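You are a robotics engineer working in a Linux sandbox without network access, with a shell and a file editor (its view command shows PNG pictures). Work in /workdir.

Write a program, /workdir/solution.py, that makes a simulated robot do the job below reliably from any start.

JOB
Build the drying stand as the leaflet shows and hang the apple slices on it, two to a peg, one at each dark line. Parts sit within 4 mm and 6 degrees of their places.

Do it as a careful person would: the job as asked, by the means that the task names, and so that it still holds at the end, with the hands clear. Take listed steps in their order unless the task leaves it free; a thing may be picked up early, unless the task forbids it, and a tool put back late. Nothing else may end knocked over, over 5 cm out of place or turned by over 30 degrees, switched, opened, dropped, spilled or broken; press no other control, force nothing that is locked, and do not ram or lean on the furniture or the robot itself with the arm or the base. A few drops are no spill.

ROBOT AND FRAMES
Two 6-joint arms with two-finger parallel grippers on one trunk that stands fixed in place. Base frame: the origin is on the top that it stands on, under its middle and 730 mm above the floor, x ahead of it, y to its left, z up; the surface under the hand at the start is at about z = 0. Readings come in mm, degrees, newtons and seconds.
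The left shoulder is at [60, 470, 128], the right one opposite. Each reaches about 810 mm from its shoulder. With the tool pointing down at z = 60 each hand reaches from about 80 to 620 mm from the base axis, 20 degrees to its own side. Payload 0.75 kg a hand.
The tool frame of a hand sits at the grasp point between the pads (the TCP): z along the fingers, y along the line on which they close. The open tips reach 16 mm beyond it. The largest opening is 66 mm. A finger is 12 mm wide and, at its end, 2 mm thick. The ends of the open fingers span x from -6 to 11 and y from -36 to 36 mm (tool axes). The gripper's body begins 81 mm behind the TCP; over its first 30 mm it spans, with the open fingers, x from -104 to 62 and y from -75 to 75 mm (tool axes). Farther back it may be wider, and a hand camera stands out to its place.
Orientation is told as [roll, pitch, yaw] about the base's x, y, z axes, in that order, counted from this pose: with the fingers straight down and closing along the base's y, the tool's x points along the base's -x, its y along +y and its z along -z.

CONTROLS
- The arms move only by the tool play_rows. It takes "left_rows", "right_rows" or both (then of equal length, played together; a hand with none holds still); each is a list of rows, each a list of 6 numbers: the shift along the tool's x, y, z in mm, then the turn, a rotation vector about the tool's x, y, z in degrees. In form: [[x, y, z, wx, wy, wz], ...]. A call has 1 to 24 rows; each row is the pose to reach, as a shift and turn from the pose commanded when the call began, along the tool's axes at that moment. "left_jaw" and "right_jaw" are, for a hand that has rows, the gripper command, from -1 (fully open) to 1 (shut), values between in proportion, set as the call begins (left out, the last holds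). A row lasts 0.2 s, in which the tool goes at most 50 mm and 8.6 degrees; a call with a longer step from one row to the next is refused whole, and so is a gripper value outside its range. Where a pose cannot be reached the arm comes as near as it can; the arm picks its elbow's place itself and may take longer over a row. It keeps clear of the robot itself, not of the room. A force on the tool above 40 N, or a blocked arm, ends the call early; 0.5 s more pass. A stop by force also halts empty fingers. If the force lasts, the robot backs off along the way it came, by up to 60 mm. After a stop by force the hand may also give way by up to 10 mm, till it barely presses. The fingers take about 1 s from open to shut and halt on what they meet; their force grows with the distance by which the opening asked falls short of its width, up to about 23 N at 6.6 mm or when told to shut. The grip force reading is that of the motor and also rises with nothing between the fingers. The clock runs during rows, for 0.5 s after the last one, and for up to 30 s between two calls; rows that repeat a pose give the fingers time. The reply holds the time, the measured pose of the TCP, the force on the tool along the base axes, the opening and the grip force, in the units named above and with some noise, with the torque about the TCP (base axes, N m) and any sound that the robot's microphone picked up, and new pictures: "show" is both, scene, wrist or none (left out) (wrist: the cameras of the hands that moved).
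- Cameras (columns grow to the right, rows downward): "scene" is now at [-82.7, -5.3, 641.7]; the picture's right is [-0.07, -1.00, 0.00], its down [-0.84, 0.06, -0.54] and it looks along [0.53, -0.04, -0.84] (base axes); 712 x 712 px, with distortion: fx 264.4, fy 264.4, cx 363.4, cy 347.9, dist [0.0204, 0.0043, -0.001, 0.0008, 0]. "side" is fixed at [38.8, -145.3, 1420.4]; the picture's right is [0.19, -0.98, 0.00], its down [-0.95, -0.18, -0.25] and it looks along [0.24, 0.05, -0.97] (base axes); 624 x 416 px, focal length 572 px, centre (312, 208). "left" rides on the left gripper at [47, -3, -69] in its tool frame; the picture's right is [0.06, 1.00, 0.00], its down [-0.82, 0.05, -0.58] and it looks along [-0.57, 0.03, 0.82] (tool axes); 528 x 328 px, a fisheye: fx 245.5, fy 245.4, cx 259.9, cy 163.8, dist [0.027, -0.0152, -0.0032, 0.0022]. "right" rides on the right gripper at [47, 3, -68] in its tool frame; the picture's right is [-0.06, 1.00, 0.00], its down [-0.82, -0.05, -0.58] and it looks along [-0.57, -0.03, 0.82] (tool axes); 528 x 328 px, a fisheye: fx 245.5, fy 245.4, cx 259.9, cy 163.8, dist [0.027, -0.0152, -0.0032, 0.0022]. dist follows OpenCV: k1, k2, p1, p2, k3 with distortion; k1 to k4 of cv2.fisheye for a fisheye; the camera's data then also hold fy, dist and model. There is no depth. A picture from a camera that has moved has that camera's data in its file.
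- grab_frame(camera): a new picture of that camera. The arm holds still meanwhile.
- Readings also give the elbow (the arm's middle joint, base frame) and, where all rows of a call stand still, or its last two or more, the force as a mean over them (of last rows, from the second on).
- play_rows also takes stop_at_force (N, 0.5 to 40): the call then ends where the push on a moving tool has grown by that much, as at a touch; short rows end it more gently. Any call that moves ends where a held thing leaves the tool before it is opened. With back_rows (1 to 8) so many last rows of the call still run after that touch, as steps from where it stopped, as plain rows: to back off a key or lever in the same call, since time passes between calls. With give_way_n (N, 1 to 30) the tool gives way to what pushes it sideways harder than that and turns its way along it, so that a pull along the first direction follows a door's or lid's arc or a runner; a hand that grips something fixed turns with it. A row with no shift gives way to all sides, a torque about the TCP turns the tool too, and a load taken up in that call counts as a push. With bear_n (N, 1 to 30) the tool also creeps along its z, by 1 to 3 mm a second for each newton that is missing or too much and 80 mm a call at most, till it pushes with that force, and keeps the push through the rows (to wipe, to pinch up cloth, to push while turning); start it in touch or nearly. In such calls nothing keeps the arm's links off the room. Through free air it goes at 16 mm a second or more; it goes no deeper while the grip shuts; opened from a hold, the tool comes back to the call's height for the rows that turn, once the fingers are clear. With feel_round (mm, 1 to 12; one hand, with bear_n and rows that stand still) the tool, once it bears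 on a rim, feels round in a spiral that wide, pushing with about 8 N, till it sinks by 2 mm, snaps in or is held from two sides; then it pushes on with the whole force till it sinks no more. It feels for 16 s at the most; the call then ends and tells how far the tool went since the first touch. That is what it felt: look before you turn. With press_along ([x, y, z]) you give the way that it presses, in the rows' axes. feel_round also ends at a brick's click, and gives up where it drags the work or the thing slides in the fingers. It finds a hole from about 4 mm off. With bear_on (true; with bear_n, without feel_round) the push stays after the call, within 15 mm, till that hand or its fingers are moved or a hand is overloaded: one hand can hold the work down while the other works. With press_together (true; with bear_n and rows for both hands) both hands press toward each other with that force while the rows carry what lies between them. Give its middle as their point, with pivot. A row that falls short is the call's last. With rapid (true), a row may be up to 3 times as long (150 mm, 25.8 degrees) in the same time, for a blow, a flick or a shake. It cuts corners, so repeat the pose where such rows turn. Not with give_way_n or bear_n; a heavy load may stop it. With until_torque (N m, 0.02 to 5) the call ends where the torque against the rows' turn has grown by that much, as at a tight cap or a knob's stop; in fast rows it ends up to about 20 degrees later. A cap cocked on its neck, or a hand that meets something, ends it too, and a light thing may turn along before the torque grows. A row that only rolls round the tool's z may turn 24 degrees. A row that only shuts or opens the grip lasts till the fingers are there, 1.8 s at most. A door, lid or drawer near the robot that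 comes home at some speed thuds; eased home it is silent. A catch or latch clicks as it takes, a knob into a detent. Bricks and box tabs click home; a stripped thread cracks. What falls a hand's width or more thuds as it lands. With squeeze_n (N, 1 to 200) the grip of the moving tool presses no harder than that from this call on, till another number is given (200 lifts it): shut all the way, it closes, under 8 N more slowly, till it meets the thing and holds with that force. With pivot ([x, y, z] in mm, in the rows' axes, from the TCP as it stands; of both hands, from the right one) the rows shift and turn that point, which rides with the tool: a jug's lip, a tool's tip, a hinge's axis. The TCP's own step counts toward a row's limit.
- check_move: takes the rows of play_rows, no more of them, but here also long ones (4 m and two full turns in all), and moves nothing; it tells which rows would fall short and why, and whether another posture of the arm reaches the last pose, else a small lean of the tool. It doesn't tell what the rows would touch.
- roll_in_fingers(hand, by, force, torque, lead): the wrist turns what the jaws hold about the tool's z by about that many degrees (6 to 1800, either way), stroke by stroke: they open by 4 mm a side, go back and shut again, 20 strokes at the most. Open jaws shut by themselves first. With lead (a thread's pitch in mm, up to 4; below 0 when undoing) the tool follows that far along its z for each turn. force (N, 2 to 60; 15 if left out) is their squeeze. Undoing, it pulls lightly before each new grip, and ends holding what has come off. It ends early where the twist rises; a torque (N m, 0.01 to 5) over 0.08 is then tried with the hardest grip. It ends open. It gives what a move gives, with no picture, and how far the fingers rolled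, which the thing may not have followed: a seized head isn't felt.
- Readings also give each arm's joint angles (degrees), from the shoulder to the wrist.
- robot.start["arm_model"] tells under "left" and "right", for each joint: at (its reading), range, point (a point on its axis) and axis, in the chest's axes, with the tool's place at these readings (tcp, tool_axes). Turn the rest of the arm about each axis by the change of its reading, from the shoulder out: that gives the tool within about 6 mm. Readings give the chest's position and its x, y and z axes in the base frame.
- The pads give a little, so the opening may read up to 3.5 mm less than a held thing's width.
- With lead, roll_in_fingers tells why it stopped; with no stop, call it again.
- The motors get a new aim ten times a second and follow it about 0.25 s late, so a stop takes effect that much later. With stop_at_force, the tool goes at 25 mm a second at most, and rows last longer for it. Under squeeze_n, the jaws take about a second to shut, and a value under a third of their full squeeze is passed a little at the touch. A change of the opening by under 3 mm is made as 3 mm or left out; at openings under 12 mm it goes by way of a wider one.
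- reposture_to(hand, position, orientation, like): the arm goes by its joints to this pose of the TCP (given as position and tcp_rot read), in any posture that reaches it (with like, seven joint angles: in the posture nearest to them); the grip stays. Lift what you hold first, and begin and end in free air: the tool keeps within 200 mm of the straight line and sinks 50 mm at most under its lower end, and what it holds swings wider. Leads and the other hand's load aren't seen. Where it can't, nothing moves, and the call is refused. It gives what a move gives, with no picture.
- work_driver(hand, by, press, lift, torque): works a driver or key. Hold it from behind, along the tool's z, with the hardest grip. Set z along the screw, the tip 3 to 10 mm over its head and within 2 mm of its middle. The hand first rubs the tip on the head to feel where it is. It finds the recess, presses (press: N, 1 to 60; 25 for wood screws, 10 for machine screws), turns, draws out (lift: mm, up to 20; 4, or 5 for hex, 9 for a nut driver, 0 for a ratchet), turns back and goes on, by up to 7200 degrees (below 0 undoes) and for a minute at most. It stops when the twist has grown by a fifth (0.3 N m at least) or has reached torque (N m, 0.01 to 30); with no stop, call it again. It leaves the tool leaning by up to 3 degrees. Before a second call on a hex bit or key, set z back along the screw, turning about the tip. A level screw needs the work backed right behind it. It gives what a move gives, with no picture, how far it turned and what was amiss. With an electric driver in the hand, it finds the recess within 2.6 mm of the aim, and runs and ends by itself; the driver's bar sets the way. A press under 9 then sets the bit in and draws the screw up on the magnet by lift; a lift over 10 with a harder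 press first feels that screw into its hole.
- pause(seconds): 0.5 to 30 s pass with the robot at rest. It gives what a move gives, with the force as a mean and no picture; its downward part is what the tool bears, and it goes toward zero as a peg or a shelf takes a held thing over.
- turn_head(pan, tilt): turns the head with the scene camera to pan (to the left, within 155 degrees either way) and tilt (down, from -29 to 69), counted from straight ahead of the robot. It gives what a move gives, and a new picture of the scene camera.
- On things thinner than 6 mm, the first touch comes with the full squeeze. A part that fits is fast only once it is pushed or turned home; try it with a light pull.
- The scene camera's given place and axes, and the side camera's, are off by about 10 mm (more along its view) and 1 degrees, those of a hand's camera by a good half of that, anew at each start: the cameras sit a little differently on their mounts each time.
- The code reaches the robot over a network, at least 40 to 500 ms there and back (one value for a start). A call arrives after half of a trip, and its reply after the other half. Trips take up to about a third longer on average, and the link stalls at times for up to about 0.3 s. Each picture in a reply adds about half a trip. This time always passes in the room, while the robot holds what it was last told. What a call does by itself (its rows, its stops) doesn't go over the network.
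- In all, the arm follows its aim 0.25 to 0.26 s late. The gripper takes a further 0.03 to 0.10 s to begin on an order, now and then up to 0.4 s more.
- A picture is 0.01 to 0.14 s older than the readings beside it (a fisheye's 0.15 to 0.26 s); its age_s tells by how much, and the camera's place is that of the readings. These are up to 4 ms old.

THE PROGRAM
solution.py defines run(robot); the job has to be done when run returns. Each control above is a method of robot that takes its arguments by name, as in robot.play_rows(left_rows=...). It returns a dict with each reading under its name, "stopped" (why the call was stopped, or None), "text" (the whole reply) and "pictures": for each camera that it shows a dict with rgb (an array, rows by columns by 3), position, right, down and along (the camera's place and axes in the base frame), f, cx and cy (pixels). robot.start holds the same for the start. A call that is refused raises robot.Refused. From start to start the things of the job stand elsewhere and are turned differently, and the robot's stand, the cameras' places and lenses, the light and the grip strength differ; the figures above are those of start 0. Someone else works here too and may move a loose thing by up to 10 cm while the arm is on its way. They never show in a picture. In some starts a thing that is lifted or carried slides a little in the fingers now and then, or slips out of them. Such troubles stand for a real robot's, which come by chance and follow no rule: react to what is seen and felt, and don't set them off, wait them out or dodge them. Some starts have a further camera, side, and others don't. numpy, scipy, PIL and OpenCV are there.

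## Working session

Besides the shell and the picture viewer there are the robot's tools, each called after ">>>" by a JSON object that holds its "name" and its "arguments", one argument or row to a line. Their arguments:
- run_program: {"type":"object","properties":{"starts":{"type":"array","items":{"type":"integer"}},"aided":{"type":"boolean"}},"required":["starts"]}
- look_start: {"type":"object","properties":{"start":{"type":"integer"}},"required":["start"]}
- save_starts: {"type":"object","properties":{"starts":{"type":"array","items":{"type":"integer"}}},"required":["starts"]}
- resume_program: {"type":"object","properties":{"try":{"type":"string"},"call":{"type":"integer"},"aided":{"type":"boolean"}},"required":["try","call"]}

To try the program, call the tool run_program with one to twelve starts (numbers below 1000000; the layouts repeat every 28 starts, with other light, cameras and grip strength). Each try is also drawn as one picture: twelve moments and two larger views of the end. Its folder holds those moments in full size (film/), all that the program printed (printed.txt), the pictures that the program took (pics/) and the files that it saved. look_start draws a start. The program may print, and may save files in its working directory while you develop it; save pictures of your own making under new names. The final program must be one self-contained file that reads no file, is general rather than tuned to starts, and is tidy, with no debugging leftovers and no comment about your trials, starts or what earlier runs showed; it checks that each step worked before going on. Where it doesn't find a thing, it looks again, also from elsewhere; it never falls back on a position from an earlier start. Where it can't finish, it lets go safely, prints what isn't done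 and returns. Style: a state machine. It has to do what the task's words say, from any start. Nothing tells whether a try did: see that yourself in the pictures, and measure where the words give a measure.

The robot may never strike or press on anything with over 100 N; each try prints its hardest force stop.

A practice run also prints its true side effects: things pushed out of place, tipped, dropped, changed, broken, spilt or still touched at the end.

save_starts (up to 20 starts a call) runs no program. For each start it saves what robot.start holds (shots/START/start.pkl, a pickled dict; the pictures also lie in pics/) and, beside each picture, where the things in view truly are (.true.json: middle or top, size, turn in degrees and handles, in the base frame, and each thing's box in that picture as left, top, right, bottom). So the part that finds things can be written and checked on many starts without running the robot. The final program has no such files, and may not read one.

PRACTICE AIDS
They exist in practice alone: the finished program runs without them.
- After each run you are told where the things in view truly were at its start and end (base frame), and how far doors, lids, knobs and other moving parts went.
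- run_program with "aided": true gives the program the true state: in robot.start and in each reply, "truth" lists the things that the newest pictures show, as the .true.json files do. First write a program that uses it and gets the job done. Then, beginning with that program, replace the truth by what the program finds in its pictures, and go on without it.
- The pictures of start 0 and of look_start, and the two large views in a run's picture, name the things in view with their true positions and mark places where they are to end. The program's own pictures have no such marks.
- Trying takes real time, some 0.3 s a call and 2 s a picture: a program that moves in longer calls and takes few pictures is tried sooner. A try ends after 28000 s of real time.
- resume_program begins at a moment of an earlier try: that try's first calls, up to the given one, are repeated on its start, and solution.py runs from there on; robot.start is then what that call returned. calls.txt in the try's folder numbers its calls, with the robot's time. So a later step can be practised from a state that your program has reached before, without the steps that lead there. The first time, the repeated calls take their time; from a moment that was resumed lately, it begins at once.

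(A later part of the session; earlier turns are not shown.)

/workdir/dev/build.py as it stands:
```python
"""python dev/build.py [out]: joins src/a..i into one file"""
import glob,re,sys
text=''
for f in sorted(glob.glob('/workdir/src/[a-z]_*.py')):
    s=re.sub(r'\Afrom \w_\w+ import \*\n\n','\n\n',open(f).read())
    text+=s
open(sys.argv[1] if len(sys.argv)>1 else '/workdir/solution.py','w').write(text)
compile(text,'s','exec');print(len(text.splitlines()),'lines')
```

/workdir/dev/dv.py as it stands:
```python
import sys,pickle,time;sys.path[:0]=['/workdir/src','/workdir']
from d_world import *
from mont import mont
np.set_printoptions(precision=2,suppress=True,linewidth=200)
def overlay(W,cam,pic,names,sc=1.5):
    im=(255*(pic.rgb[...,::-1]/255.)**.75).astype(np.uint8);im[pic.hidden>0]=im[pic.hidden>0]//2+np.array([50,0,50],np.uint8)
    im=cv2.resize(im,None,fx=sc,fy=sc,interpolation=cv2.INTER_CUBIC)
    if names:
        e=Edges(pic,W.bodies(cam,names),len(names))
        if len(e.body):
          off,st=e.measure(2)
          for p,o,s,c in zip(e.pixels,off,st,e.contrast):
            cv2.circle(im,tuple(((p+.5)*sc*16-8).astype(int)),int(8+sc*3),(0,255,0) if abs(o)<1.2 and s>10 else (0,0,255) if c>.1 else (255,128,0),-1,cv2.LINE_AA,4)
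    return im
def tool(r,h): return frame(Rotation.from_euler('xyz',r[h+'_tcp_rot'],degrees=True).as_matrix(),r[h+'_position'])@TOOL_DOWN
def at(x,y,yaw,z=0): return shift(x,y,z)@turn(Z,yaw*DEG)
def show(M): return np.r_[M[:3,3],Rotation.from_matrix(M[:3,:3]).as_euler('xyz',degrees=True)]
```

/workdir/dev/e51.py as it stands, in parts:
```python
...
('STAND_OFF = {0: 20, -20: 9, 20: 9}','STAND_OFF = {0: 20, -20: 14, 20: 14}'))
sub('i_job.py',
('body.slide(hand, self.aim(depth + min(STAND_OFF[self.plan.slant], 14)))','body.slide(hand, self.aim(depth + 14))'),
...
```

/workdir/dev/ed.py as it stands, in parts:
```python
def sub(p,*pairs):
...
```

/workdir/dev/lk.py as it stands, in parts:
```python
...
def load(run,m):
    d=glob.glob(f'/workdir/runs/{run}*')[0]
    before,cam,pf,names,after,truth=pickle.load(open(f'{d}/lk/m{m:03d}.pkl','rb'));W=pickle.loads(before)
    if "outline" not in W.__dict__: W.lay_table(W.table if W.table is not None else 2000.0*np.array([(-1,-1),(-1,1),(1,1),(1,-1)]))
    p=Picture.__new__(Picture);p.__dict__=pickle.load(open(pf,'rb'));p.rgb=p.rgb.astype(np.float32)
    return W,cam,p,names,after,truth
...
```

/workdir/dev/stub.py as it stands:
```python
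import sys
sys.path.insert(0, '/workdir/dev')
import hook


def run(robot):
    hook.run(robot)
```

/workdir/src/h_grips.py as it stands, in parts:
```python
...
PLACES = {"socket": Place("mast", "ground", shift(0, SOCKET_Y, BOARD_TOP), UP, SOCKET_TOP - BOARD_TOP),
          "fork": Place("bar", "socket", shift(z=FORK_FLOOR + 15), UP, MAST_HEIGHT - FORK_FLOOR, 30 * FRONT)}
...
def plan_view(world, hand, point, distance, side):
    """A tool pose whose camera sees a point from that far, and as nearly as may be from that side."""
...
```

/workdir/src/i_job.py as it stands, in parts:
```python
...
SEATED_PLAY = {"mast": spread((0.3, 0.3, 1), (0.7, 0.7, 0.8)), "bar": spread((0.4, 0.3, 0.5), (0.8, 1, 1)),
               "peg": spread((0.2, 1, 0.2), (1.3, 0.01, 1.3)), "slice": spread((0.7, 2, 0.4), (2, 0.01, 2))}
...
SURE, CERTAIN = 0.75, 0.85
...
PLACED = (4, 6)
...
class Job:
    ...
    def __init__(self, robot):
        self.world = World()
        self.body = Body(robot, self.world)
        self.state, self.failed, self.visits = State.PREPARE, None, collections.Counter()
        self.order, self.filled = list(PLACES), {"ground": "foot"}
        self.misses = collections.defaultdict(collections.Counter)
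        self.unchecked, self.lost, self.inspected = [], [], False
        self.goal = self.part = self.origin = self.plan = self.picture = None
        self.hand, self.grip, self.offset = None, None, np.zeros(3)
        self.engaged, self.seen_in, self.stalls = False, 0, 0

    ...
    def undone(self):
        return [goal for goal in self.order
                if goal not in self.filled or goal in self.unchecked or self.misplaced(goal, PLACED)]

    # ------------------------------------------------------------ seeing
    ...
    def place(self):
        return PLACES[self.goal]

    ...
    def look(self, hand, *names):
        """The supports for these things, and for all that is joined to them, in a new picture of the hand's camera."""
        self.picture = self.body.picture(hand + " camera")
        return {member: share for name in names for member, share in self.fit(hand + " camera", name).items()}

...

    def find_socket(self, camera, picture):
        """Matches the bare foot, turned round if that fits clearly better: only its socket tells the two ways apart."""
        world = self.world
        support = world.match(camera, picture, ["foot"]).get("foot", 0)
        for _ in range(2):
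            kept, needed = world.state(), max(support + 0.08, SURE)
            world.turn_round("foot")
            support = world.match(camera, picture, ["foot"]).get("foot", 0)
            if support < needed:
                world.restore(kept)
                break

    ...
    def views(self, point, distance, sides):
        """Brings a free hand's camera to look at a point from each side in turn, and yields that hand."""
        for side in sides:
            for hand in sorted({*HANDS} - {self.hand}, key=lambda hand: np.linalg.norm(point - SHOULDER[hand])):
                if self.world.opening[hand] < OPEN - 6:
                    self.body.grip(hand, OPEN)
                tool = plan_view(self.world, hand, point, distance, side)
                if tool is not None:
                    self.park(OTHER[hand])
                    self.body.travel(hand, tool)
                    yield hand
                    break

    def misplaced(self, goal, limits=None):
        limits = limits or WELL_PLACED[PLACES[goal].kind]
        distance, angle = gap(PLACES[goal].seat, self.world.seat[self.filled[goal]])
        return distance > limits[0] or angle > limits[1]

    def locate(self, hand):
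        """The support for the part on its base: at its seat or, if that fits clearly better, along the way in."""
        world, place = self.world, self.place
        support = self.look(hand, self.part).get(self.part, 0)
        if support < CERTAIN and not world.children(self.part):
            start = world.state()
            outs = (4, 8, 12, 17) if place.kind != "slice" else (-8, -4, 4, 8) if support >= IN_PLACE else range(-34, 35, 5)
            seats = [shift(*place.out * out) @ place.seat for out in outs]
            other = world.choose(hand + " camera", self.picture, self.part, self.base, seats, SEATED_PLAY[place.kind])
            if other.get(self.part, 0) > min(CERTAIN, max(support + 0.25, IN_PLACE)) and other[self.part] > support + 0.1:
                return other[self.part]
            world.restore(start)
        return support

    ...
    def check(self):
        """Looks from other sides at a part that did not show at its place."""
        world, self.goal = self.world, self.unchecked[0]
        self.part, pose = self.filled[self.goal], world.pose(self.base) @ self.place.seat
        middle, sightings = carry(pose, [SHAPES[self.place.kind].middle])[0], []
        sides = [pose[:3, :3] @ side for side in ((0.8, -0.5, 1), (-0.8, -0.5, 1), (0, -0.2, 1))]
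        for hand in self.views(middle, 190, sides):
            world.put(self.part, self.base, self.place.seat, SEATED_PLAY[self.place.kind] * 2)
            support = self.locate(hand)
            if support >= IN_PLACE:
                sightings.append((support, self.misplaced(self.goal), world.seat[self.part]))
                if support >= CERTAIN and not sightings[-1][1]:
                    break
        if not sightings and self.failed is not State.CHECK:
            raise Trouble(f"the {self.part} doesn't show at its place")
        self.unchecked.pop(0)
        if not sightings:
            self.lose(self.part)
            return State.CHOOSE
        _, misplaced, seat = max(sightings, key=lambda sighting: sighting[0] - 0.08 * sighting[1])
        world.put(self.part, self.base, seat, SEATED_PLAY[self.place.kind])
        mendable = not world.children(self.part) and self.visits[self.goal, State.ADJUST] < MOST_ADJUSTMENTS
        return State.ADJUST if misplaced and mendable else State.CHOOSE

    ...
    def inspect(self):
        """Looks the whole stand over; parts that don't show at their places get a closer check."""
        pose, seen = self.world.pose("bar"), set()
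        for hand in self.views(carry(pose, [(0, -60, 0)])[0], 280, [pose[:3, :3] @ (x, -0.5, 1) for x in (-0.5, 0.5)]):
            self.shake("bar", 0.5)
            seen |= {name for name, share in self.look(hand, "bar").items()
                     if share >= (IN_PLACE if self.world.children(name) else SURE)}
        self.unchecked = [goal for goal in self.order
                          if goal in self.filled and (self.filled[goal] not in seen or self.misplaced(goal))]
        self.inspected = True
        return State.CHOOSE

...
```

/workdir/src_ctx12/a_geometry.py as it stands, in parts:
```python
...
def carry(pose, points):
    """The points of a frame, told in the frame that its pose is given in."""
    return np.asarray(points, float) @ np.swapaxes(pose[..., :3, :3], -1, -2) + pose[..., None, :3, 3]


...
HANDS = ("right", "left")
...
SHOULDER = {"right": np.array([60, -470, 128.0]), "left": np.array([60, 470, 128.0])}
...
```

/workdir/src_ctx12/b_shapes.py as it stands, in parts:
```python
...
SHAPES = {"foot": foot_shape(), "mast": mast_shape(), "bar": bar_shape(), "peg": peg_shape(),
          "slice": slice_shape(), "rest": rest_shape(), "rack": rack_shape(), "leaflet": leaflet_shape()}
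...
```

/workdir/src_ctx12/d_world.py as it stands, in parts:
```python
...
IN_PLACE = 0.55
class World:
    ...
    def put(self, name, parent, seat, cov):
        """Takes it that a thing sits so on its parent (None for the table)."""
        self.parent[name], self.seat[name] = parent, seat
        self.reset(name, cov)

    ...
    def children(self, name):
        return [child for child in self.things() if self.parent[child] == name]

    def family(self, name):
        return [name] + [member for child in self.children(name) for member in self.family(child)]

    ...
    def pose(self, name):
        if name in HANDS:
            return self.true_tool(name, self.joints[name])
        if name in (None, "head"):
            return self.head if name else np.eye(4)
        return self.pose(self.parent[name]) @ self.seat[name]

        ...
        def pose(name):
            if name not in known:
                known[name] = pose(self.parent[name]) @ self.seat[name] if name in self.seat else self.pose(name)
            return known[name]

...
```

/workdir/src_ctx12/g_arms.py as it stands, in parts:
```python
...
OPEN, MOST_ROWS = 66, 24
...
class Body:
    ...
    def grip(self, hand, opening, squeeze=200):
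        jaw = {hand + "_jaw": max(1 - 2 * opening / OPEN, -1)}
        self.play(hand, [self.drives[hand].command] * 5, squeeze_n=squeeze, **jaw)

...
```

```bash
cd /workdir; rm -rf src_ctx13; cp -r src src_ctx13; cat dev/ed.py; cd dev; cat > e91.py <<'E'
from ed import sub
sub('i_job.py',
('''        self.unchecked, self.lost, self.inspected = [], [], False
''','''        self.unchecked, self.lost, self.faulty, self.inspected = [], [], {}, False
'''),
('''        return [goal for goal in self.order
                if goal not in self.filled or goal in self.unchecked or self.misplaced(goal, PLACED)]
''','''        return [goal for goal in self.order if goal not in self.filled or goal in self.unchecked or self.faulty.get(goal)]
'''),
('''        for side in sides:
            for hand in sorted({*HANDS} - {self.hand}, key=lambda hand: np.linalg.norm(point - SHOULDER[hand])):
                if self.world.opening[hand] < OPEN - 6:
                    self.body.grip(hand, OPEN)
                tool = plan_view(self.world, hand, point, distance, side)
''','''        hands = sorted({*HANDS} - {self.hand}, key=lambda hand: np.linalg.norm(point - SHOULDER[hand]))
        for side in sides:
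            for farther, hand in itertools.product((1, 1.3, 1.7), hands):
                if self.world.opening[hand] < OPEN - 6:
                    self.body.grip(hand, OPEN)
                tool = plan_view(self.world, hand, point, distance * farther, side)
'''),
('''    def find_socket(self, camera, picture):
''','''    def borne_out(self, name, support):
        """The best support for a part or for anything that it bears, which could not be there without it."""
        return max(support.get(member, 0) for member in self.world.family(name))

    def find_socket(self, camera, picture):
'''),
('''        support = self.look(hand, self.part).get(self.part, 0)
        if support < CERTAIN and not world.children(self.part):
''','''        support = self.borne_out(self.part, self.look(hand, self.part))
        if support < CERTAIN and not world.children(self.part):
'''),
('''        world.put(self.part, self.base, seat, SEATED_PLAY[self.place.kind])
        mendable''','''        world.put(self.part, self.base, seat, SEATED_PLAY[self.place.kind])
        self.faulty[self.goal] = self.misplaced(self.goal, PLACED)
        mendable'''),
('''            seen |= {name for name, share in self.look(hand, "bar").items()
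                     if share >= (IN_PLACE if self.world.children(name) else SURE)}
''','''            support = self.look(hand, "bar")
            seen |= {name for name in self.filled.values()
                     if self.borne_out(name, support) >= (IN_PLACE if self.world.children(name) else SURE)}
'''),
('''        self.inspected = True
''','''        self.faulty, self.inspected = {}, True
'''),
)
E
PYTHONPATH=. python e91.py; cd ..; diff src/i_job.py src_ctx13/i_job.py; grep -n "IN_PLACE =" src/*.py; grep -n "def family" -A6 src/d_world.py
```

```text
def sub(p,*pairs):
    p='/workdir/src/'+p if '/' not in p else p
    s=open(p).read()
    for a,b in pairs:
        if isinstance(a,tuple): a=s[s.index(a[0]):s.index(a[1],s.index(a[0])) if a[1] else None]
        assert s.count(a)==1,(p,a,s.count(a))
        s=s.replace(a,b)
    open(p,'w').write(s)
60c60
<         self.unchecked, self.lost, self.faulty, self.inspected = [], [], {}, False
---
>         self.unchecked, self.lost, self.inspected = [], [], False
79c79,80
<         return [goal for goal in self.order if goal not in self.filled or goal in self.unchecked or self.faulty.get(goal)]
---
>         return [goal for goal in self.order
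>                 if goal not in self.filled or goal in self.unchecked or self.misplaced(goal, PLACED)]
151,154d151
<     def borne_out(self, name, support):
<         """The best support for a part or for anything that it bears, which could not be there without it."""
<         return max(support.get(member, 0) for member in self.world.family(name))
< 
180d176
<         hands = sorted({*HANDS} - {self.hand}, key=lambda hand: np.linalg.norm(point - SHOULDER[hand]))
182c178
<             for farther, hand in itertools.product((1, 1.3, 1.7), hands):
---
>             for hand in sorted({*HANDS} - {self.hand}, key=lambda hand: np.linalg.norm(point - SHOULDER[hand])):
185c181
<                 tool = plan_view(self.world, hand, point, distance * farther, side)
---
>                 tool = plan_view(self.world, hand, point, distance, side)
200c196
<         support = self.borne_out(self.part, self.look(hand, self.part))
---
>         support = self.look(hand, self.part).get(self.part, 0)
572d567
<         self.faulty[self.goal] = self.misplaced(self.goal, PLACED)
594,596c589,590
<             support = self.look(hand, "bar")
<             seen |= {name for name in self.filled.values()
<                      if self.borne_out(name, support) >= (IN_PLACE if self.world.children(name) else SURE)}
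---
>             seen |= {name for name, share in self.look(hand, "bar").items()
>                      if share >= (IN_PLACE if self.world.children(name) else SURE)}
599c593
<         self.faulty, self.inspected = {}, True
---
>         self.inspected = True
src/d_world.py:9:IN_PLACE = 0.55
56:    def family(self, name):
57-        return [name] + [member for child in self.children(name) for member in self.family(child)]
58-
59-    def things(self):
60-        return [name for name in self.seat if kind_of(name) in SHAPES]
61-
62-    def read_joints(self, hand, joints):
```

```bash
cd /workdir/dev; cat > t92.py <<'E'
from dv import *
import glob,i_job as J
for d in sorted(glob.glob('/workdir/runs/03[36]_start*')):
    f=sorted(glob.glob(d+'/ck/*FINISH*'))
    if not f: continue
    n,job=pickle.load(open(f[-1],'rb'));W=job.world
    for h in J.HANDS: W.opening[h]=66
    s=d[-12:]
    for g in job.order[:2]+job.order[3:4]+job.order[6:7]:
        pl=J.PLACES[g];pose=W.pose(job.filled[pl.on])@pl.seat;mid=carry(pose,[SHAPES[pl.kind].middle])[0]
        s+=' | '+pl.kind+' '
        for side in [pose[:3,:3]@x for x in ((0.8,-0.5,1),(-0.8,-0.5,1),(0,-0.2,1))]:
            r='-'
            for k,far in enumerate((1,1.3,1.7)):
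                if J.plan_view(W,'right',mid,190*far,side) is not None: r=str(k);break
            s+=r
    print(s,flush=True)
E
time python t92.py
```

```text
033_start108 | mast 000 | bar 000 | peg 000 | slice 000
033_start109 | mast 000 | bar 000 | peg 000 | slice 000
033_start110 | mast 000 | bar 000 | peg 000 | slice 000
033_start111 | mast 000 | bar 000 | peg 000 | slice 000
033_start112 | mast 000 | bar 000 | peg 000 | slice 000
033_start113 | mast 111 | bar 000 | peg 000 | slice 000
033_start114 | mast 000 | bar 000 | peg 000 | slice 000
033_start115 | mast 000 | bar 000 | peg 000 | slice 000
033_start116 | mast 000 | bar 000 | peg 000 | slice 000
033_start117 | mast 000 | bar 000 | peg 000 | slice 000
033_start118 | mast 111 | bar 000 | peg 000 | slice 000
033_start119 | mast 000 | bar 000 | peg 000 | slice 000
036_start123 | mast 000 | bar 000 | peg 000 | slice 000
036_start132 | mast 000 | bar 000 | peg 000 | slice 000
036_start133 | mast 111 | bar 000 | peg 000 | slice 000
036_start134 | mast 000 | bar 000 | peg 000 | slice 000
036_start135 | mast 000 | bar 000 | peg 000 | slice 000
036_start136 | mast 000 | bar 000 | peg 000 | slice 000
036_start137 | mast 000 | bar 000 | peg 000 | slice 000
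036_start138 | mast 000 | bar 000 | peg 000 | slice 000
036_start140 | mast 000 | bar 000 | peg 000 | slice 000
036_start150 | mast 111 | bar 000 | peg 000 | slice 000
036_start151 | mast 000 | bar 000 | peg 000 | slice 000
036_start155 | mast 000 | bar 000 | peg 000 | slice 000
real	0m8.039s
user	0m7.737s
sys	0m0.488s
```

```bash
cd /workdir; cp dev/stub.py solution.py; df -h /workdir | tail -1; du -sh runs
```

```text
/dev/vda        252G   35G   47G  43% /
33G	runs
```

>>> {"name": "run_program", "arguments": {
  "starts": [146,147,154,156,157,158,159,160,161,162,163,164]
}}

```text
start 146: the program ran to its end; ended at 1228 s after 548 calls; force stops 0; side effects: none; picture: runs/038_start146/film.png
truly, at the start (base frame, mm): drying stand foot middle [444.0, -126.0, 29.0], turned -84.0 degrees; forked mast middle [198.0, -37.0, 73.0], turned 137.0 degrees; cross bar middle [276.0, -271.0, 15.0], turned 85.0 degrees; drying peg middle [424.0, 249.0, 27.0], turned -105.0 degrees; cored apple slice middle [441.0, -377.0, 38.0], turned -100.0 degrees; cored apple slice middle [428.0, -456.0, 38.0], turned -100.0 degrees; drying peg middle [412.0, 206.0, 27.0], turned -105.0 degrees; cored apple slice middle [485.0, -384.0, 38.0], turned -100.0 degrees; cored apple slice middle [471.0, -463.0, 38.0], turned -100.0 degrees; drying peg middle [402.0, 167.0, 27.0], turned -105.0 degrees; cored apple slice middle [528.0, -392.0, 38.0], turned -100.0 degrees; cored apple slice middle [515.0, -470.0, 38.0], turned -100.0 degrees; drying peg middle [391.0, 127.0, 27.0], turned -105.0 degrees; cored apple slice middle [572.0, -399.0, 38.0], turned -100.0 degrees; cored apple slice middle [558.0, -478.0, 38.0], turned -100.0 degrees; peg rest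 middle [398.0, 190.0, 14.0], turned -105.0 degrees
truly, at the end (base frame, mm): drying stand foot middle [444.0, -126.0, 29.0], turned -84.0 degrees; forked mast middle [497.0, -121.0, 97.0], turned 96.0 degrees; cross bar middle [496.0, -121.0, 155.0], turned -84.0 degrees; drying peg middle [451.0, -250.0, 148.0], turned 90.0 degrees; cored apple slice middle [434.0, -1.0, 143.0], turned 118.0 degrees; cored apple slice middle [453.0, -173.0, 143.0], turned -85.0 degrees; drying peg middle [444.0, -173.0, 148.0], turned 96.0 degrees; cored apple slice middle [445.0, -82.0, 143.0], turned -82.0 degrees; cored apple slice middle [460.0, -251.0, 143.0], turned 97.0 degrees; drying peg middle [434.0, -83.0, 148.0], turned -93.0 degrees; cored apple slice middle [391.0, -8.0, 138.0], turned -82.0 degrees; cored apple slice middle [408.0, -178.0, 138.0], turned -84.0 degrees; drying peg middle [426.0, -3.0, 148.0], turned -88.0 degrees; cored apple slice middle [398.0, -88.0, 138.0], turned 100.0 degrees; cored apple slice middle [414.0, -253.0, 138.0], turned -88.0 degrees; slice rack middle [499.0, -427.0, 12.0], turned -100.0 degrees
undone [] end DONE 14 calls 548 real 1135

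start 147: the program ran to its end; ended at 1084 s after 535 calls; force stops 0; side effects: none; picture: runs/038_start147/film.png
truly, at the start (base frame, mm): drying stand foot middle [392.0, -165.0, 29.0], turned 166.0 degrees; forked mast middle [260.0, 261.0, 73.0], turned 73.0 degrees; cross bar middle [138.0, -165.0, 15.0], turned -90.0 degrees; drying peg middle [424.0, 145.0, 27.0], turned -113.0 degrees; cored apple slice middle [419.0, -387.0, 38.0], turned -79.0 degrees; cored apple slice middle [434.0, -466.0, 38.0], turned -79.0 degrees; drying peg middle [407.0, 105.0, 27.0], turned -113.0 degrees; cored apple slice middle [462.0, -379.0, 38.0], turned -79.0 degrees; cored apple slice middle [477.0, -457.0, 38.0], turned -79.0 degrees; drying peg middle [391.0, 68.0, 27.0], turned -113.0 degrees; cored apple slice middle [505.0, -371.0, 38.0], turned -79.0 degrees; cored apple slice middle [520.0, -449.0, 38.0], turned -79.0 degrees; drying peg middle [374.0, 29.0, 27.0], turned -113.0 degrees; cored apple slice middle [548.0, -362.0, 38.0], turned -79.0 degrees; cored apple slice middle [563.0, -441.0, 38.0], turned -79.0 degrees; peg rest middle [389.0, 90.0, 14.0], turned -113.0 degrees
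truly, at the end (base frame, mm): drying stand foot middle [392.0, -165.0, 29.0], turned 166.0 degrees; forked mast middle [378.0, -217.0, 97.0], turned -14.0 degrees; cross bar middle [378.0, -215.0, 155.0], turned 166.0 degrees; drying peg middle [272.0, -129.0, 148.0], turned 160.0 degrees; cored apple slice middle [347.0, -158.0, 143.0], turned -14.0 degrees; cored apple slice middle [509.0, -201.0, 143.0], turned -4.0 degrees; drying peg middle [350.0, -149.0, 148.0], turned 166.0 degrees; cored apple slice middle [271.0, -138.0, 143.0], turned -11.0 degrees; cored apple slice middle [433.0, -181.0, 143.0], turned -8.0 degrees; drying peg middle [437.0, -171.0, 148.0], turned 161.0 degrees; cored apple slice middle [359.0, -114.0, 138.0], turned -9.0 degrees; cored apple slice middle [522.0, -155.0, 138.0], turned 6.0 degrees; drying peg middle [513.0, -190.0, 148.0], turned 166.0 degrees; cored apple slice middle [281.0, -94.0, 138.0], turned 166.0 degrees; cored apple slice middle [446.0, -137.0, 138.0], turned -3.0 degrees; slice rack middle [490.0, -414.0, 12.0], turned -79.0 degrees
undone [] end DONE 14 calls 535 real 1037

start 154: the program ran to its end; ended at 1442 s after 665 calls; force stops 0; side effects: none; picture: runs/038_start154/film.png
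truly, at the start (base frame, mm): drying stand foot middle [397.0, -158.0, 29.0], turned 104.0 degrees; forked mast middle [170.0, 111.0, 73.0], turned 3.0 degrees; cross bar middle [208.0, -209.0, 15.0], turned -102.0 degrees; drying peg middle [395.0, 203.0, 27.0], turned -75.0 degrees; cored apple slice middle [401.0, -396.0, 38.0], turned -88.0 degrees; cored apple slice middle [403.0, -476.0, 38.0], turned -88.0 degrees; drying peg middle [406.0, 160.0, 27.0], turned -75.0 degrees; cored apple slice middle [445.0, -395.0, 38.0], turned -88.0 degrees; cored apple slice middle [447.0, -475.0, 38.0], turned -88.0 degrees; drying peg middle [416.0, 121.0, 27.0], turned -75.0 degrees; cored apple slice middle [489.0, -393.0, 38.0], turned -88.0 degrees; cored apple slice middle [491.0, -473.0, 38.0], turned -88.0 degrees; drying peg middle [427.0, 81.0, 27.0], turned -75.0 degrees; cored apple slice middle [533.0, -392.0, 38.0], turned -88.0 degrees; cored apple slice middle [535.0, -472.0, 38.0], turned -88.0 degrees; peg rest middle [401.0, 138.0, 14.0], turned -75.0 degrees
truly, at the end (base frame, mm): drying stand foot middle [397.0, -158.0, 29.0], turned 104.0 degrees; forked mast middle [345.0, -172.0, 97.0], turned 104.0 degrees; cross bar middle [347.0, -171.0, 155.0], turned -76.0 degrees; drying peg middle [433.0, -276.0, 148.0], turned 138.0 degrees; cored apple slice middle [363.0, -37.0, 143.0], turned 83.0 degrees; cored apple slice middle [401.0, -206.0, 144.0], turned 97.0 degrees; drying peg middle [413.0, -202.0, 148.0], turned 132.0 degrees; cored apple slice middle [380.0, -115.0, 143.0], turned -77.0 degrees; cored apple slice middle [425.0, -279.0, 143.0], turned 100.0 degrees; drying peg middle [391.0, -114.0, 148.0], turned 109.0 degrees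; cored apple slice middle [408.0, -25.0, 137.0], turned -82.0 degrees; cored apple slice middle [448.0, -194.0, 138.0], turned -79.0 degrees; drying peg middle [373.0, -35.0, 148.0], turned 109.0 degrees; cored apple slice middle [425.0, -104.0, 138.0], turned -81.0 degrees; cored apple slice middle [468.0, -265.0, 138.0], turned 83.0 degrees; slice rack middle [467.0, -434.0, 12.0], turned -88.0 degrees
undone [] end DONE 14 calls 665 real 1278

start 156: the program ran to its end; ended at 1224 s after 598 calls; force stops 0; side effects: none; picture: runs/038_start156/film.png
truly, at the start (base frame, mm): drying stand foot middle [342.0, -53.0, 29.0], turned 0.0 degrees; forked mast middle [53.0, 269.0, 73.0], turned 83.0 degrees; cross bar middle [-6.0, 131.0, 15.0], turned 161.0 degrees; drying peg middle [233.0, 361.0, 27.0], turned -114.0 degrees; cored apple slice middle [155.0, -229.0, 38.0], turned -99.0 degrees; cored apple slice middle [143.0, -308.0, 38.0], turned -99.0 degrees; drying peg middle [215.0, 321.0, 27.0], turned -114.0 degrees; cored apple slice middle [199.0, -236.0, 38.0], turned -99.0 degrees; cored apple slice middle [187.0, -315.0, 38.0], turned -99.0 degrees; drying peg middle [199.0, 284.0, 27.0], turned -114.0 degrees; cored apple slice middle [242.0, -243.0, 38.0], turned -99.0 degrees; cored apple slice middle [230.0, -322.0, 38.0], turned -99.0 degrees; drying peg middle [182.0, 246.0, 27.0], turned -114.0 degrees; cored apple slice middle [286.0, -249.0, 38.0], turned -99.0 degrees; cored apple slice middle [274.0, -328.0, 38.0], turned -99.0 degrees; leaflet middle [484.0, 383.0, 133.0], turned -97.0 degrees
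truly, at the end (base frame, mm): drying stand foot middle [342.0, -53.0, 29.0], turned 0.0 degrees; forked mast middle [342.0, 1.0, 97.0], turned 180.0 degrees; cross bar middle [342.0, -1.0, 155.0], turned 0.0 degrees; drying peg middle [216.0, -58.0, 148.0], turned -2.0 degrees; cored apple slice middle [299.0, -96.0, 138.0], turned -178.0 degrees; cored apple slice middle [297.0, -48.0, 143.0], turned 3.0 degrees; drying peg middle [298.0, -58.0, 148.0], turned -174.0 degrees; cored apple slice middle [467.0, -95.0, 138.0], turned -5.0 degrees; cored apple slice middle [467.0, -50.0, 143.0], turned 175.0 degrees; drying peg middle [387.0, -58.0, 148.0], turned -178.0 degrees; cored apple slice middle [215.0, -96.0, 138.0], turned -2.0 degrees; cored apple slice middle [215.0, -47.0, 143.0], turned -179.0 degrees; drying peg middle [466.0, -59.0, 148.0], turned 178.0 degrees; cored apple slice middle [387.0, -95.0, 138.0], turned -179.0 degrees; cored apple slice middle [388.0, -48.0, 143.0], turned 179.0 degrees; leaflet middle [484.0, 383.0, 133.0], turned -97.0 degrees
undone [] end DONE 14 calls 598 real 1147

start 157: the program ran to its end; ended at 1116 s after 534 calls; force stops 0; side effects: none; picture: runs/038_start157/film.png
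truly, at the start (base frame, mm): drying stand foot middle [363.0, -134.0, 29.0], turned -96.0 degrees; forked mast middle [438.0, 259.0, 73.0], turned -89.0 degrees; cross bar middle [166.0, -81.0, 15.0], turned 101.0 degrees; drying peg middle [287.0, 229.0, 27.0], turned -74.0 degrees; cored apple slice middle [340.0, -392.0, 38.0], turned -93.0 degrees; cored apple slice middle [336.0, -472.0, 38.0], turned -93.0 degrees; drying peg middle [300.0, 187.0, 27.0], turned -74.0 degrees; cored apple slice middle [384.0, -394.0, 38.0], turned -93.0 degrees; cored apple slice middle [379.0, -474.0, 38.0], turned -93.0 degrees; drying peg middle [311.0, 148.0, 27.0], turned -74.0 degrees; cored apple slice middle [428.0, -397.0, 38.0], turned -93.0 degrees; cored apple slice middle [423.0, -476.0, 38.0], turned -93.0 degrees; drying peg middle [323.0, 108.0, 27.0], turned -74.0 degrees; cored apple slice middle [472.0, -399.0, 38.0], turned -93.0 degrees; cored apple slice middle [467.0, -479.0, 38.0], turned -93.0 degrees; peg rest middle [296.0, 165.0, 14.0], turned -74.0 degrees
truly, at the end (base frame, mm): drying stand foot middle [363.0, -134.0, 29.0], turned -96.0 degrees; forked mast middle [416.0, -139.0, 97.0], turned -96.0 degrees; cross bar middle [414.0, -140.0, 155.0], turned -96.0 degrees; drying peg middle [344.0, -258.0, 148.0], turned 83.0 degrees; cored apple slice middle [380.0, -10.0, 143.0], turned 91.0 degrees; cored apple slice middle [362.0, -182.0, 143.0], turned 88.0 degrees; drying peg middle [352.0, -180.0, 148.0], turned -95.0 degrees; cored apple slice middle [371.0, -88.0, 143.0], turned 89.0 degrees; cored apple slice middle [353.0, -259.0, 143.0], turned 86.0 degrees; drying peg middle [362.0, -87.0, 148.0], turned -102.0 degrees;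 cored apple slice middle [332.0, -4.0, 138.0], turned 91.0 degrees; cored apple slice middle [315.0, -177.0, 138.0], turned 87.0 degrees; drying peg middle [370.0, -9.0, 148.0], turned -97.0 degrees; cored apple slice middle [326.0, -83.0, 138.0], turned 85.0 degrees; cored apple slice middle [309.0, -254.0, 138.0], turned 86.0 degrees; slice rack middle [400.0, -435.0, 12.0], turned -93.0 degrees
undone [] end DONE 14 calls 534 real 1065

start 158: the program ran to its end; ended at 1256 s after 552 calls; force stops 0; side effects: none; picture: runs/038_start158/film.png
truly, at the start (base frame, mm): drying stand foot middle [460.0, -133.0, 29.0], turned -90.0 degrees; forked mast middle [212.0, -168.0, 73.0], turned -37.0 degrees; cross bar middle [316.0, -181.0, 15.0], turned -83.0 degrees; drying peg middle [395.0, 231.0, 27.0], turned -91.0 degrees; cored apple slice middle [292.0, -409.0, 38.0], turned -102.0 degrees; cored apple slice middle [275.0, -487.0, 38.0], turned -102.0 degrees; drying peg middle [394.0, 188.0, 27.0], turned -91.0 degrees; cored apple slice middle [335.0, -418.0, 38.0], turned -102.0 degrees; cored apple slice middle [318.0, -496.0, 38.0], turned -102.0 degrees; drying peg middle [394.0, 147.0, 27.0], turned -91.0 degrees; cored apple slice middle [378.0, -427.0, 38.0], turned -102.0 degrees; cored apple slice middle [361.0, -506.0, 38.0], turned -102.0 degrees; drying peg middle [394.0, 105.0, 27.0], turned -91.0 degrees; cored apple slice middle [421.0, -437.0, 38.0], turned -102.0 degrees; cored apple slice middle [404.0, -515.0, 38.0], turned -102.0 degrees; peg rest middle [384.0, 167.0, 14.0], turned -91.0 degrees
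truly, at the end (base frame, mm): drying stand foot middle [460.0, -133.0, 29.0], turned -90.0 degrees; forked mast middle [514.0, -133.0, 97.0], turned -90.0 degrees; cross bar middle [512.0, -134.0, 155.0], turned -90.0 degrees; drying peg middle [455.0, -259.0, 148.0], turned 89.0 degrees; cored apple slice middle [465.0, -11.0, 143.0], turned 98.0 degrees; cored apple slice middle [464.0, -175.0, 143.0], turned 90.0 degrees; drying peg middle [455.0, -176.0, 148.0], turned 89.0 degrees; cored apple slice middle [465.0, -89.0, 143.0], turned -87.0 degrees; cored apple slice middle [463.0, -259.0, 143.0], turned 92.0 degrees; drying peg middle [455.0, -90.0, 148.0], turned -93.0 degrees; cored apple slice middle [419.0, -13.0, 138.0], turned 99.0 degrees; cored apple slice middle [419.0, -174.0, 138.0], turned -95.0 degrees; drying peg middle [456.0, -10.0, 148.0], turned -92.0 degrees; cored apple slice middle [418.0, -90.0, 138.0], turned -87.0 degrees; cored apple slice middle [418.0, -259.0, 138.0], turned -92.0 degrees; slice rack middle [347.0, -462.0, 12.0], turned -102.0 degrees
undone [] end DONE 14 calls 552 real 1160

start 159: the program ran to its end; ended at 1195 s after 567 calls; force stops 0; side effects: none; picture: runs/038_start159/film.png
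truly, at the start (base frame, mm): drying stand foot middle [528.0, -124.0, 29.0], turned -2.0 degrees; forked mast middle [347.0, 283.0, 73.0], turned -116.0 degrees; cross bar middle [187.0, -255.0, 15.0], turned 121.0 degrees; drying peg middle [382.0, 152.0, 27.0], turned -122.0 degrees; cored apple slice middle [411.0, -302.0, 38.0], turned -85.0 degrees; cored apple slice middle [418.0, -382.0, 38.0], turned -85.0 degrees; drying peg middle [359.0, 115.0, 27.0], turned -122.0 degrees; cored apple slice middle [455.0, -299.0, 38.0], turned -85.0 degrees; cored apple slice middle [462.0, -378.0, 38.0], turned -85.0 degrees; drying peg middle [337.0, 81.0, 27.0], turned -122.0 degrees; cored apple slice middle [498.0, -295.0, 38.0], turned -85.0 degrees; cored apple slice middle [505.0, -374.0, 38.0], turned -85.0 degrees; drying peg middle [315.0, 46.0, 27.0], turned -122.0 degrees; cored apple slice middle [542.0, -291.0, 38.0], turned -85.0 degrees; cored apple slice middle [549.0, -371.0, 38.0], turned -85.0 degrees; peg rest middle [340.0, 104.0, 14.0], turned -122.0 degrees
truly, at the end (base frame, mm): drying stand foot middle [528.0, -124.0, 29.0], turned -3.0 degrees; forked mast middle [530.0, -70.0, 97.0], turned 177.0 degrees; cross bar middle [530.0, -72.0, 155.0], turned 177.0 degrees; drying peg middle [402.0, -124.0, 148.0], turned 176.0 degrees; cored apple slice middle [654.0, -125.0, 143.0], turned 173.0 degrees; cored apple slice middle [483.0, -118.0, 143.0], turned 175.0 degrees; drying peg middle [482.0, -127.0, 148.0], turned -12.0 degrees; cored apple slice middle [574.0, -122.0, 143.0], turned -15.0 degrees; cored apple slice middle [404.0, -114.0, 143.0], turned 176.0 degrees; drying peg middle [573.0, -131.0, 148.0], turned -11.0 degrees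; cored apple slice middle [651.0, -172.0, 138.0], turned -8.0 degrees; cored apple slice middle [480.0, -164.0, 138.0], turned -8.0 degrees; drying peg middle [653.0, -135.0, 148.0], turned -152.0 degrees; cored apple slice middle [573.0, -168.0, 138.0], turned 178.0 degrees; cored apple slice middle [400.0, -160.0, 138.0], turned -5.0 degrees; slice rack middle [478.0, -337.0, 12.0], turned -85.0 degrees
undone [] end DONE 14 calls 567 real 1125

start 160: the program ran to its end; ended at 1295 s after 567 calls; force stops 0; side effects: none; picture: runs/038_start160/film.png
truly, at the start (base frame, mm): drying stand foot middle [392.0, -114.0, 29.0], turned 96.0 degrees; forked mast middle [154.0, -118.0, 73.0], turned 151.0 degrees; cross bar middle [238.0, -103.0, 15.0], turned -93.0 degrees; drying peg middle [432.0, 292.0, 27.0], turned -85.0 degrees; cored apple slice middle [367.0, -403.0, 38.0], turned -65.0 degrees; cored apple slice middle [401.0, -475.0, 38.0], turned -65.0 degrees; drying peg middle [436.0, 248.0, 27.0], turned -85.0 degrees; cored apple slice middle [406.0, -384.0, 38.0], turned -65.0 degrees; cored apple slice middle [441.0, -456.0, 38.0], turned -65.0 degrees; drying peg middle [440.0, 208.0, 27.0], turned -85.0 degrees; cored apple slice middle [446.0, -365.0, 38.0], turned -65.0 degrees; cored apple slice middle [480.0, -438.0, 38.0], turned -65.0 degrees; drying peg middle [444.0, 166.0, 27.0], turned -85.0 degrees; cored apple slice middle [486.0, -346.0, 38.0], turned -65.0 degrees; cored apple slice middle [520.0, -419.0, 38.0], turned -65.0 degrees; peg rest middle [428.0, 227.0, 14.0], turned -85.0 degrees
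truly, at the end (base frame, mm): drying stand foot middle [392.0, -114.0, 29.0], turned 96.0 degrees; forked mast middle [339.0, -120.0, 97.0], turned 96.0 degrees; cross bar middle [341.0, -120.0, 155.0], turned 96.0 degrees; drying peg middle [411.0, -238.0, 148.0], turned -55.0 degrees; cored apple slice middle [392.0, -163.0, 143.0], turned 87.0 degrees; cored apple slice middle [378.0, 9.0, 143.0], turned 86.0 degrees; drying peg middle [403.0, -161.0, 148.0], turned -118.0 degrees; cored apple slice middle [401.0, -239.0, 143.0], turned 92.0 degrees; cored apple slice middle [382.0, -71.0, 143.0], turned -85.0 degrees; drying peg middle [393.0, -69.0, 148.0], turned 127.0 degrees; cored apple slice middle [439.0, -159.0, 138.0], turned -88.0 degrees; cored apple slice middle [422.0, 15.0, 138.0], turned 74.0 degrees; drying peg middle [385.0, 11.0, 148.0], turned 106.0 degrees; cored apple slice middle [447.0, -235.0, 138.0], turned 90.0 degrees; cored apple slice middle [429.0, -65.0, 138.0], turned 75.0 degrees; slice rack middle [442.0, -411.0, 12.0], turned -65.0 degrees
undone [] end DONE 14 calls 567 real 1197

start 161: the program ran to its end; ended at 1227 s after 555 calls; force stops 0; side effects: none; picture: runs/038_start161/film.png
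truly, at the start (base frame, mm): drying stand foot middle [441.0, -151.0, 29.0], turned -87.0 degrees; forked mast middle [298.0, 8.0, 73.0], turned -78.0 degrees; cross bar middle [205.0, -149.0, 15.0], turned 98.0 degrees; drying peg middle [448.0, 195.0, 27.0], turned -77.0 degrees; cored apple slice middle [392.0, -432.0, 38.0], turned -88.0 degrees; cored apple slice middle [395.0, -512.0, 38.0], turned -88.0 degrees; drying peg middle [458.0, 153.0, 27.0], turned -77.0 degrees; cored apple slice middle [436.0, -430.0, 38.0], turned -88.0 degrees; cored apple slice middle [439.0, -510.0, 38.0], turned -88.0 degrees; drying peg middle [467.0, 114.0, 27.0], turned -77.0 degrees; cored apple slice middle [480.0, -428.0, 38.0], turned -88.0 degrees; cored apple slice middle [483.0, -508.0, 38.0], turned -88.0 degrees; drying peg middle [477.0, 73.0, 27.0], turned -77.0 degrees; cored apple slice middle [524.0, -426.0, 38.0], turned -88.0 degrees; cored apple slice middle [527.0, -506.0, 38.0], turned -88.0 degrees; peg rest middle [453.0, 131.0, 14.0], turned -77.0 degrees
truly, at the end (base frame, mm): drying stand foot middle [441.0, -151.0, 29.0], turned -87.0 degrees; forked mast middle [494.0, -148.0, 97.0], turned -87.0 degrees; cross bar middle [492.0, -149.0, 155.0], turned -87.0 degrees; drying peg middle [442.0, -276.0, 148.0], turned 88.0 degrees; cored apple slice middle [447.0, -195.0, 143.0], turned 96.0 degrees; cored apple slice middle [439.0, -27.0, 143.0], turned 100.0 degrees; drying peg middle [438.0, -196.0, 148.0], turned 93.0 degrees; cored apple slice middle [451.0, -276.0, 143.0], turned 94.0 degrees; cored apple slice middle [443.0, -107.0, 143.0], turned 99.0 degrees; drying peg middle [433.0, -108.0, 148.0], turned -90.0 degrees; cored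 apple slice middle [400.0, -197.0, 138.0], turned -90.0 degrees; cored apple slice middle [392.0, -31.0, 138.0], turned 95.0 degrees; drying peg middle [429.0, -28.0, 148.0], turned -87.0 degrees; cored apple slice middle [405.0, -277.0, 138.0], turned -90.0 degrees; cored apple slice middle [398.0, -112.0, 138.0], turned 96.0 degrees; slice rack middle [459.0, -469.0, 12.0], turned -88.0 degrees
undone [] end DONE 14 calls 555 real 1164

start 162: the program ran to its end; ended at 1125 s after 535 calls; force stops 0; side effects: none; picture: runs/038_start162/film.png
truly, at the start (base frame, mm): drying stand foot middle [434.0, -222.0, 29.0], turned 8.0 degrees; forked mast middle [269.0, 158.0, 73.0], turned 43.0 degrees; cross bar middle [398.0, -48.0, 15.0], turned -177.0 degrees; drying peg middle [464.0, 184.0, 27.0], turned -83.0 degrees; cored apple slice middle [232.0, -387.0, 38.0], turned -95.0 degrees; cored apple slice middle [224.0, -467.0, 38.0], turned -95.0 degrees; drying peg middle [469.0, 140.0, 27.0], turned -83.0 degrees; cored apple slice middle [275.0, -391.0, 38.0], turned -95.0 degrees; cored apple slice middle [268.0, -471.0, 38.0], turned -95.0 degrees; drying peg middle [474.0, 100.0, 27.0], turned -83.0 degrees; cored apple slice middle [319.0, -395.0, 38.0], turned -95.0 degrees; cored apple slice middle [311.0, -475.0, 38.0], turned -95.0 degrees; drying peg middle [479.0, 59.0, 27.0], turned -83.0 degrees; cored apple slice middle [363.0, -400.0, 38.0], turned -95.0 degrees; cored apple slice middle [355.0, -479.0, 38.0], turned -95.0 degrees; peg rest middle [462.0, 119.0, 14.0], turned -83.0 degrees
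truly, at the end (base frame, mm): drying stand foot middle [434.0, -222.0, 29.0], turned 8.0 degrees; forked mast middle [426.0, -169.0, 97.0], turned 8.0 degrees; cross bar middle [426.0, -170.0, 155.0], turned -172.0 degrees; drying peg middle [310.0, -244.0, 148.0], turned -144.0 degrees; cored apple slice middle [556.0, -201.0, 143.0], turned -179.0 degrees; cored apple slice middle [388.0, -223.0, 143.0], turned -173.0 degrees; drying peg middle [391.0, -233.0, 148.0], turned 180.0 degrees; cored apple slice middle [475.0, -212.0, 143.0], turned 4.0 degrees; cored apple slice middle [308.0, -236.0, 143.0], turned 9.0 degrees; drying peg middle [477.0, -221.0, 148.0], turned 1.0 degrees; cored apple slice middle [560.0, -247.0, 138.0], turned -173.0 degrees; cored apple slice middle [398.0, -269.0, 138.0], turned -168.0 degrees; drying peg middle [557.0, -210.0, 148.0], turned -3.0 degrees; cored apple slice middle [481.0, -258.0, 138.0], turned -176.0 degrees; cored apple slice middle [315.0, -281.0, 138.0], turned -171.0 degrees; slice rack middle [292.0, -433.0, 12.0], turned -96.0 degrees
undone [] end DONE 14 calls 535 real 1031

start 163: the program ran to its end; ended at 1089 s after 554 calls; force stops 0; side effects: none; picture: runs/038_start163/film.png
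truly, at the start (base frame, mm): drying stand foot middle [403.0, -136.0, 29.0], turned 87.0 degrees; forked mast middle [206.0, -50.0, 73.0], turned 20.0 degrees; cross bar middle [234.0, -449.0, 15.0], turned 89.0 degrees; drying peg middle [393.0, 222.0, 27.0], turned -87.0 degrees; cored apple slice middle [367.0, -390.0, 38.0], turned -102.0 degrees; cored apple slice middle [351.0, -468.0, 38.0], turned -102.0 degrees; drying peg middle [396.0, 179.0, 27.0], turned -87.0 degrees; cored apple slice middle [410.0, -399.0, 38.0], turned -102.0 degrees; cored apple slice middle [394.0, -477.0, 38.0], turned -102.0 degrees; drying peg middle [398.0, 138.0, 27.0], turned -87.0 degrees; cored apple slice middle [453.0, -407.0, 38.0], turned -102.0 degrees; cored apple slice middle [437.0, -486.0, 38.0], turned -102.0 degrees; drying peg middle [401.0, 96.0, 27.0], turned -87.0 degrees; cored apple slice middle [496.0, -416.0, 38.0], turned -102.0 degrees; cored apple slice middle [480.0, -495.0, 38.0], turned -102.0 degrees; peg rest middle [387.0, 158.0, 14.0], turned -87.0 degrees
truly, at the end (base frame, mm): drying stand foot middle [403.0, -136.0, 29.0], turned 87.0 degrees; forked mast middle [350.0, -133.0, 97.0], turned 87.0 degrees; cross bar middle [352.0, -133.0, 155.0], turned -93.0 degrees; drying peg middle [401.0, -262.0, 148.0], turned -98.0 degrees; cored apple slice middle [406.0, -9.0, 143.0], turned -99.0 degrees; cored apple slice middle [396.0, -183.0, 143.0], turned 82.0 degrees; drying peg middle [406.0, -183.0, 148.0], turned -96.0 degrees; cored apple slice middle [402.0, -91.0, 143.0], turned -96.0 degrees; cored apple slice middle [392.0, -261.0, 143.0], turned 85.0 degrees; drying peg middle [411.0, -91.0, 148.0], turned 57.0 degrees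; cored apple slice middle [452.0, -10.0, 138.0], turned -96.0 degrees; cored apple slice middle [442.0, -186.0, 138.0], turned -95.0 degrees; drying peg middle [416.0, -10.0, 148.0], turned 93.0 degrees; cored apple slice middle [445.0, -92.0, 138.0], turned -95.0 degrees; cored apple slice middle [437.0, -265.0, 138.0], turned 84.0 degrees; slice rack middle [422.0, -442.0, 12.0], turned -102.0 degrees
undone [] end DONE 14 calls 554 real 1054

start 164: the program ran to its end; ended at 1126 s after 557 calls; force stops 0; side effects: none; picture: runs/038_start164/film.png
truly, at the start (base frame, mm): drying stand foot middle [429.0, -169.0, 29.0], turned 174.0 degrees; forked mast middle [56.0, -130.0, 73.0], turned -70.0 degrees; cross bar middle [157.0, -94.0, 15.0], turned -94.0 degrees; drying peg middle [248.0, 250.0, 27.0], turned -60.0 degrees; cored apple slice middle [215.0, -358.0, 38.0], turned -85.0 degrees; cored apple slice middle [222.0, -437.0, 38.0], turned -85.0 degrees; drying peg middle [270.0, 212.0, 27.0], turned -60.0 degrees; cored apple slice middle [259.0, -354.0, 38.0], turned -85.0 degrees; cored apple slice middle [266.0, -433.0, 38.0], turned -85.0 degrees; drying peg middle [290.0, 177.0, 27.0], turned -60.0 degrees; cored apple slice middle [303.0, -350.0, 38.0], turned -85.0 degrees; cored apple slice middle [310.0, -430.0, 38.0], turned -85.0 degrees; drying peg middle [311.0, 141.0, 27.0], turned -60.0 degrees; cored apple slice middle [347.0, -346.0, 38.0], turned -85.0 degrees; cored apple slice middle [354.0, -426.0, 38.0], turned -85.0 degrees; leaflet middle [505.0, 186.0, 133.0], turned -85.0 degrees
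truly, at the end (base frame, mm): drying stand foot middle [429.0, -169.0, 29.0], turned 174.0 degrees; forked mast middle [422.0, -223.0, 97.0], turned 174.0 degrees; cross bar middle [422.0, -221.0, 155.0], turned -6.0 degrees; drying peg middle [304.0, -151.0, 148.0], turned 175.0 degrees; cored apple slice middle [552.0, -185.0, 143.0], turned -4.0 degrees; cored apple slice middle [381.0, -167.0, 143.0], turned -176.0 degrees; drying peg middle [383.0, -158.0, 148.0], turned 180.0 degrees; cored apple slice middle [472.0, -179.0, 143.0], turned 1.0 degrees; cored apple slice middle [304.0, -160.0, 143.0], turned -6.0 degrees; drying peg middle [472.0, -169.0, 148.0], turned -155.0 degrees; cored apple slice middle [558.0, -140.0, 138.0], turned 17.0 degrees; cored apple slice middle [386.0, -122.0, 138.0], turned -1.0 degrees; drying peg middle [553.0, -176.0, 148.0], turned -16.0 degrees; cored apple slice middle [474.0, -133.0, 138.0], turned 6.0 degrees; cored apple slice middle [308.0, -115.0, 138.0], turned 174.0 degrees; slice rack middle [284.0, -392.0, 12.0], turned -85.0 degrees
undone [] end DONE 14 calls 557 real 1076
```

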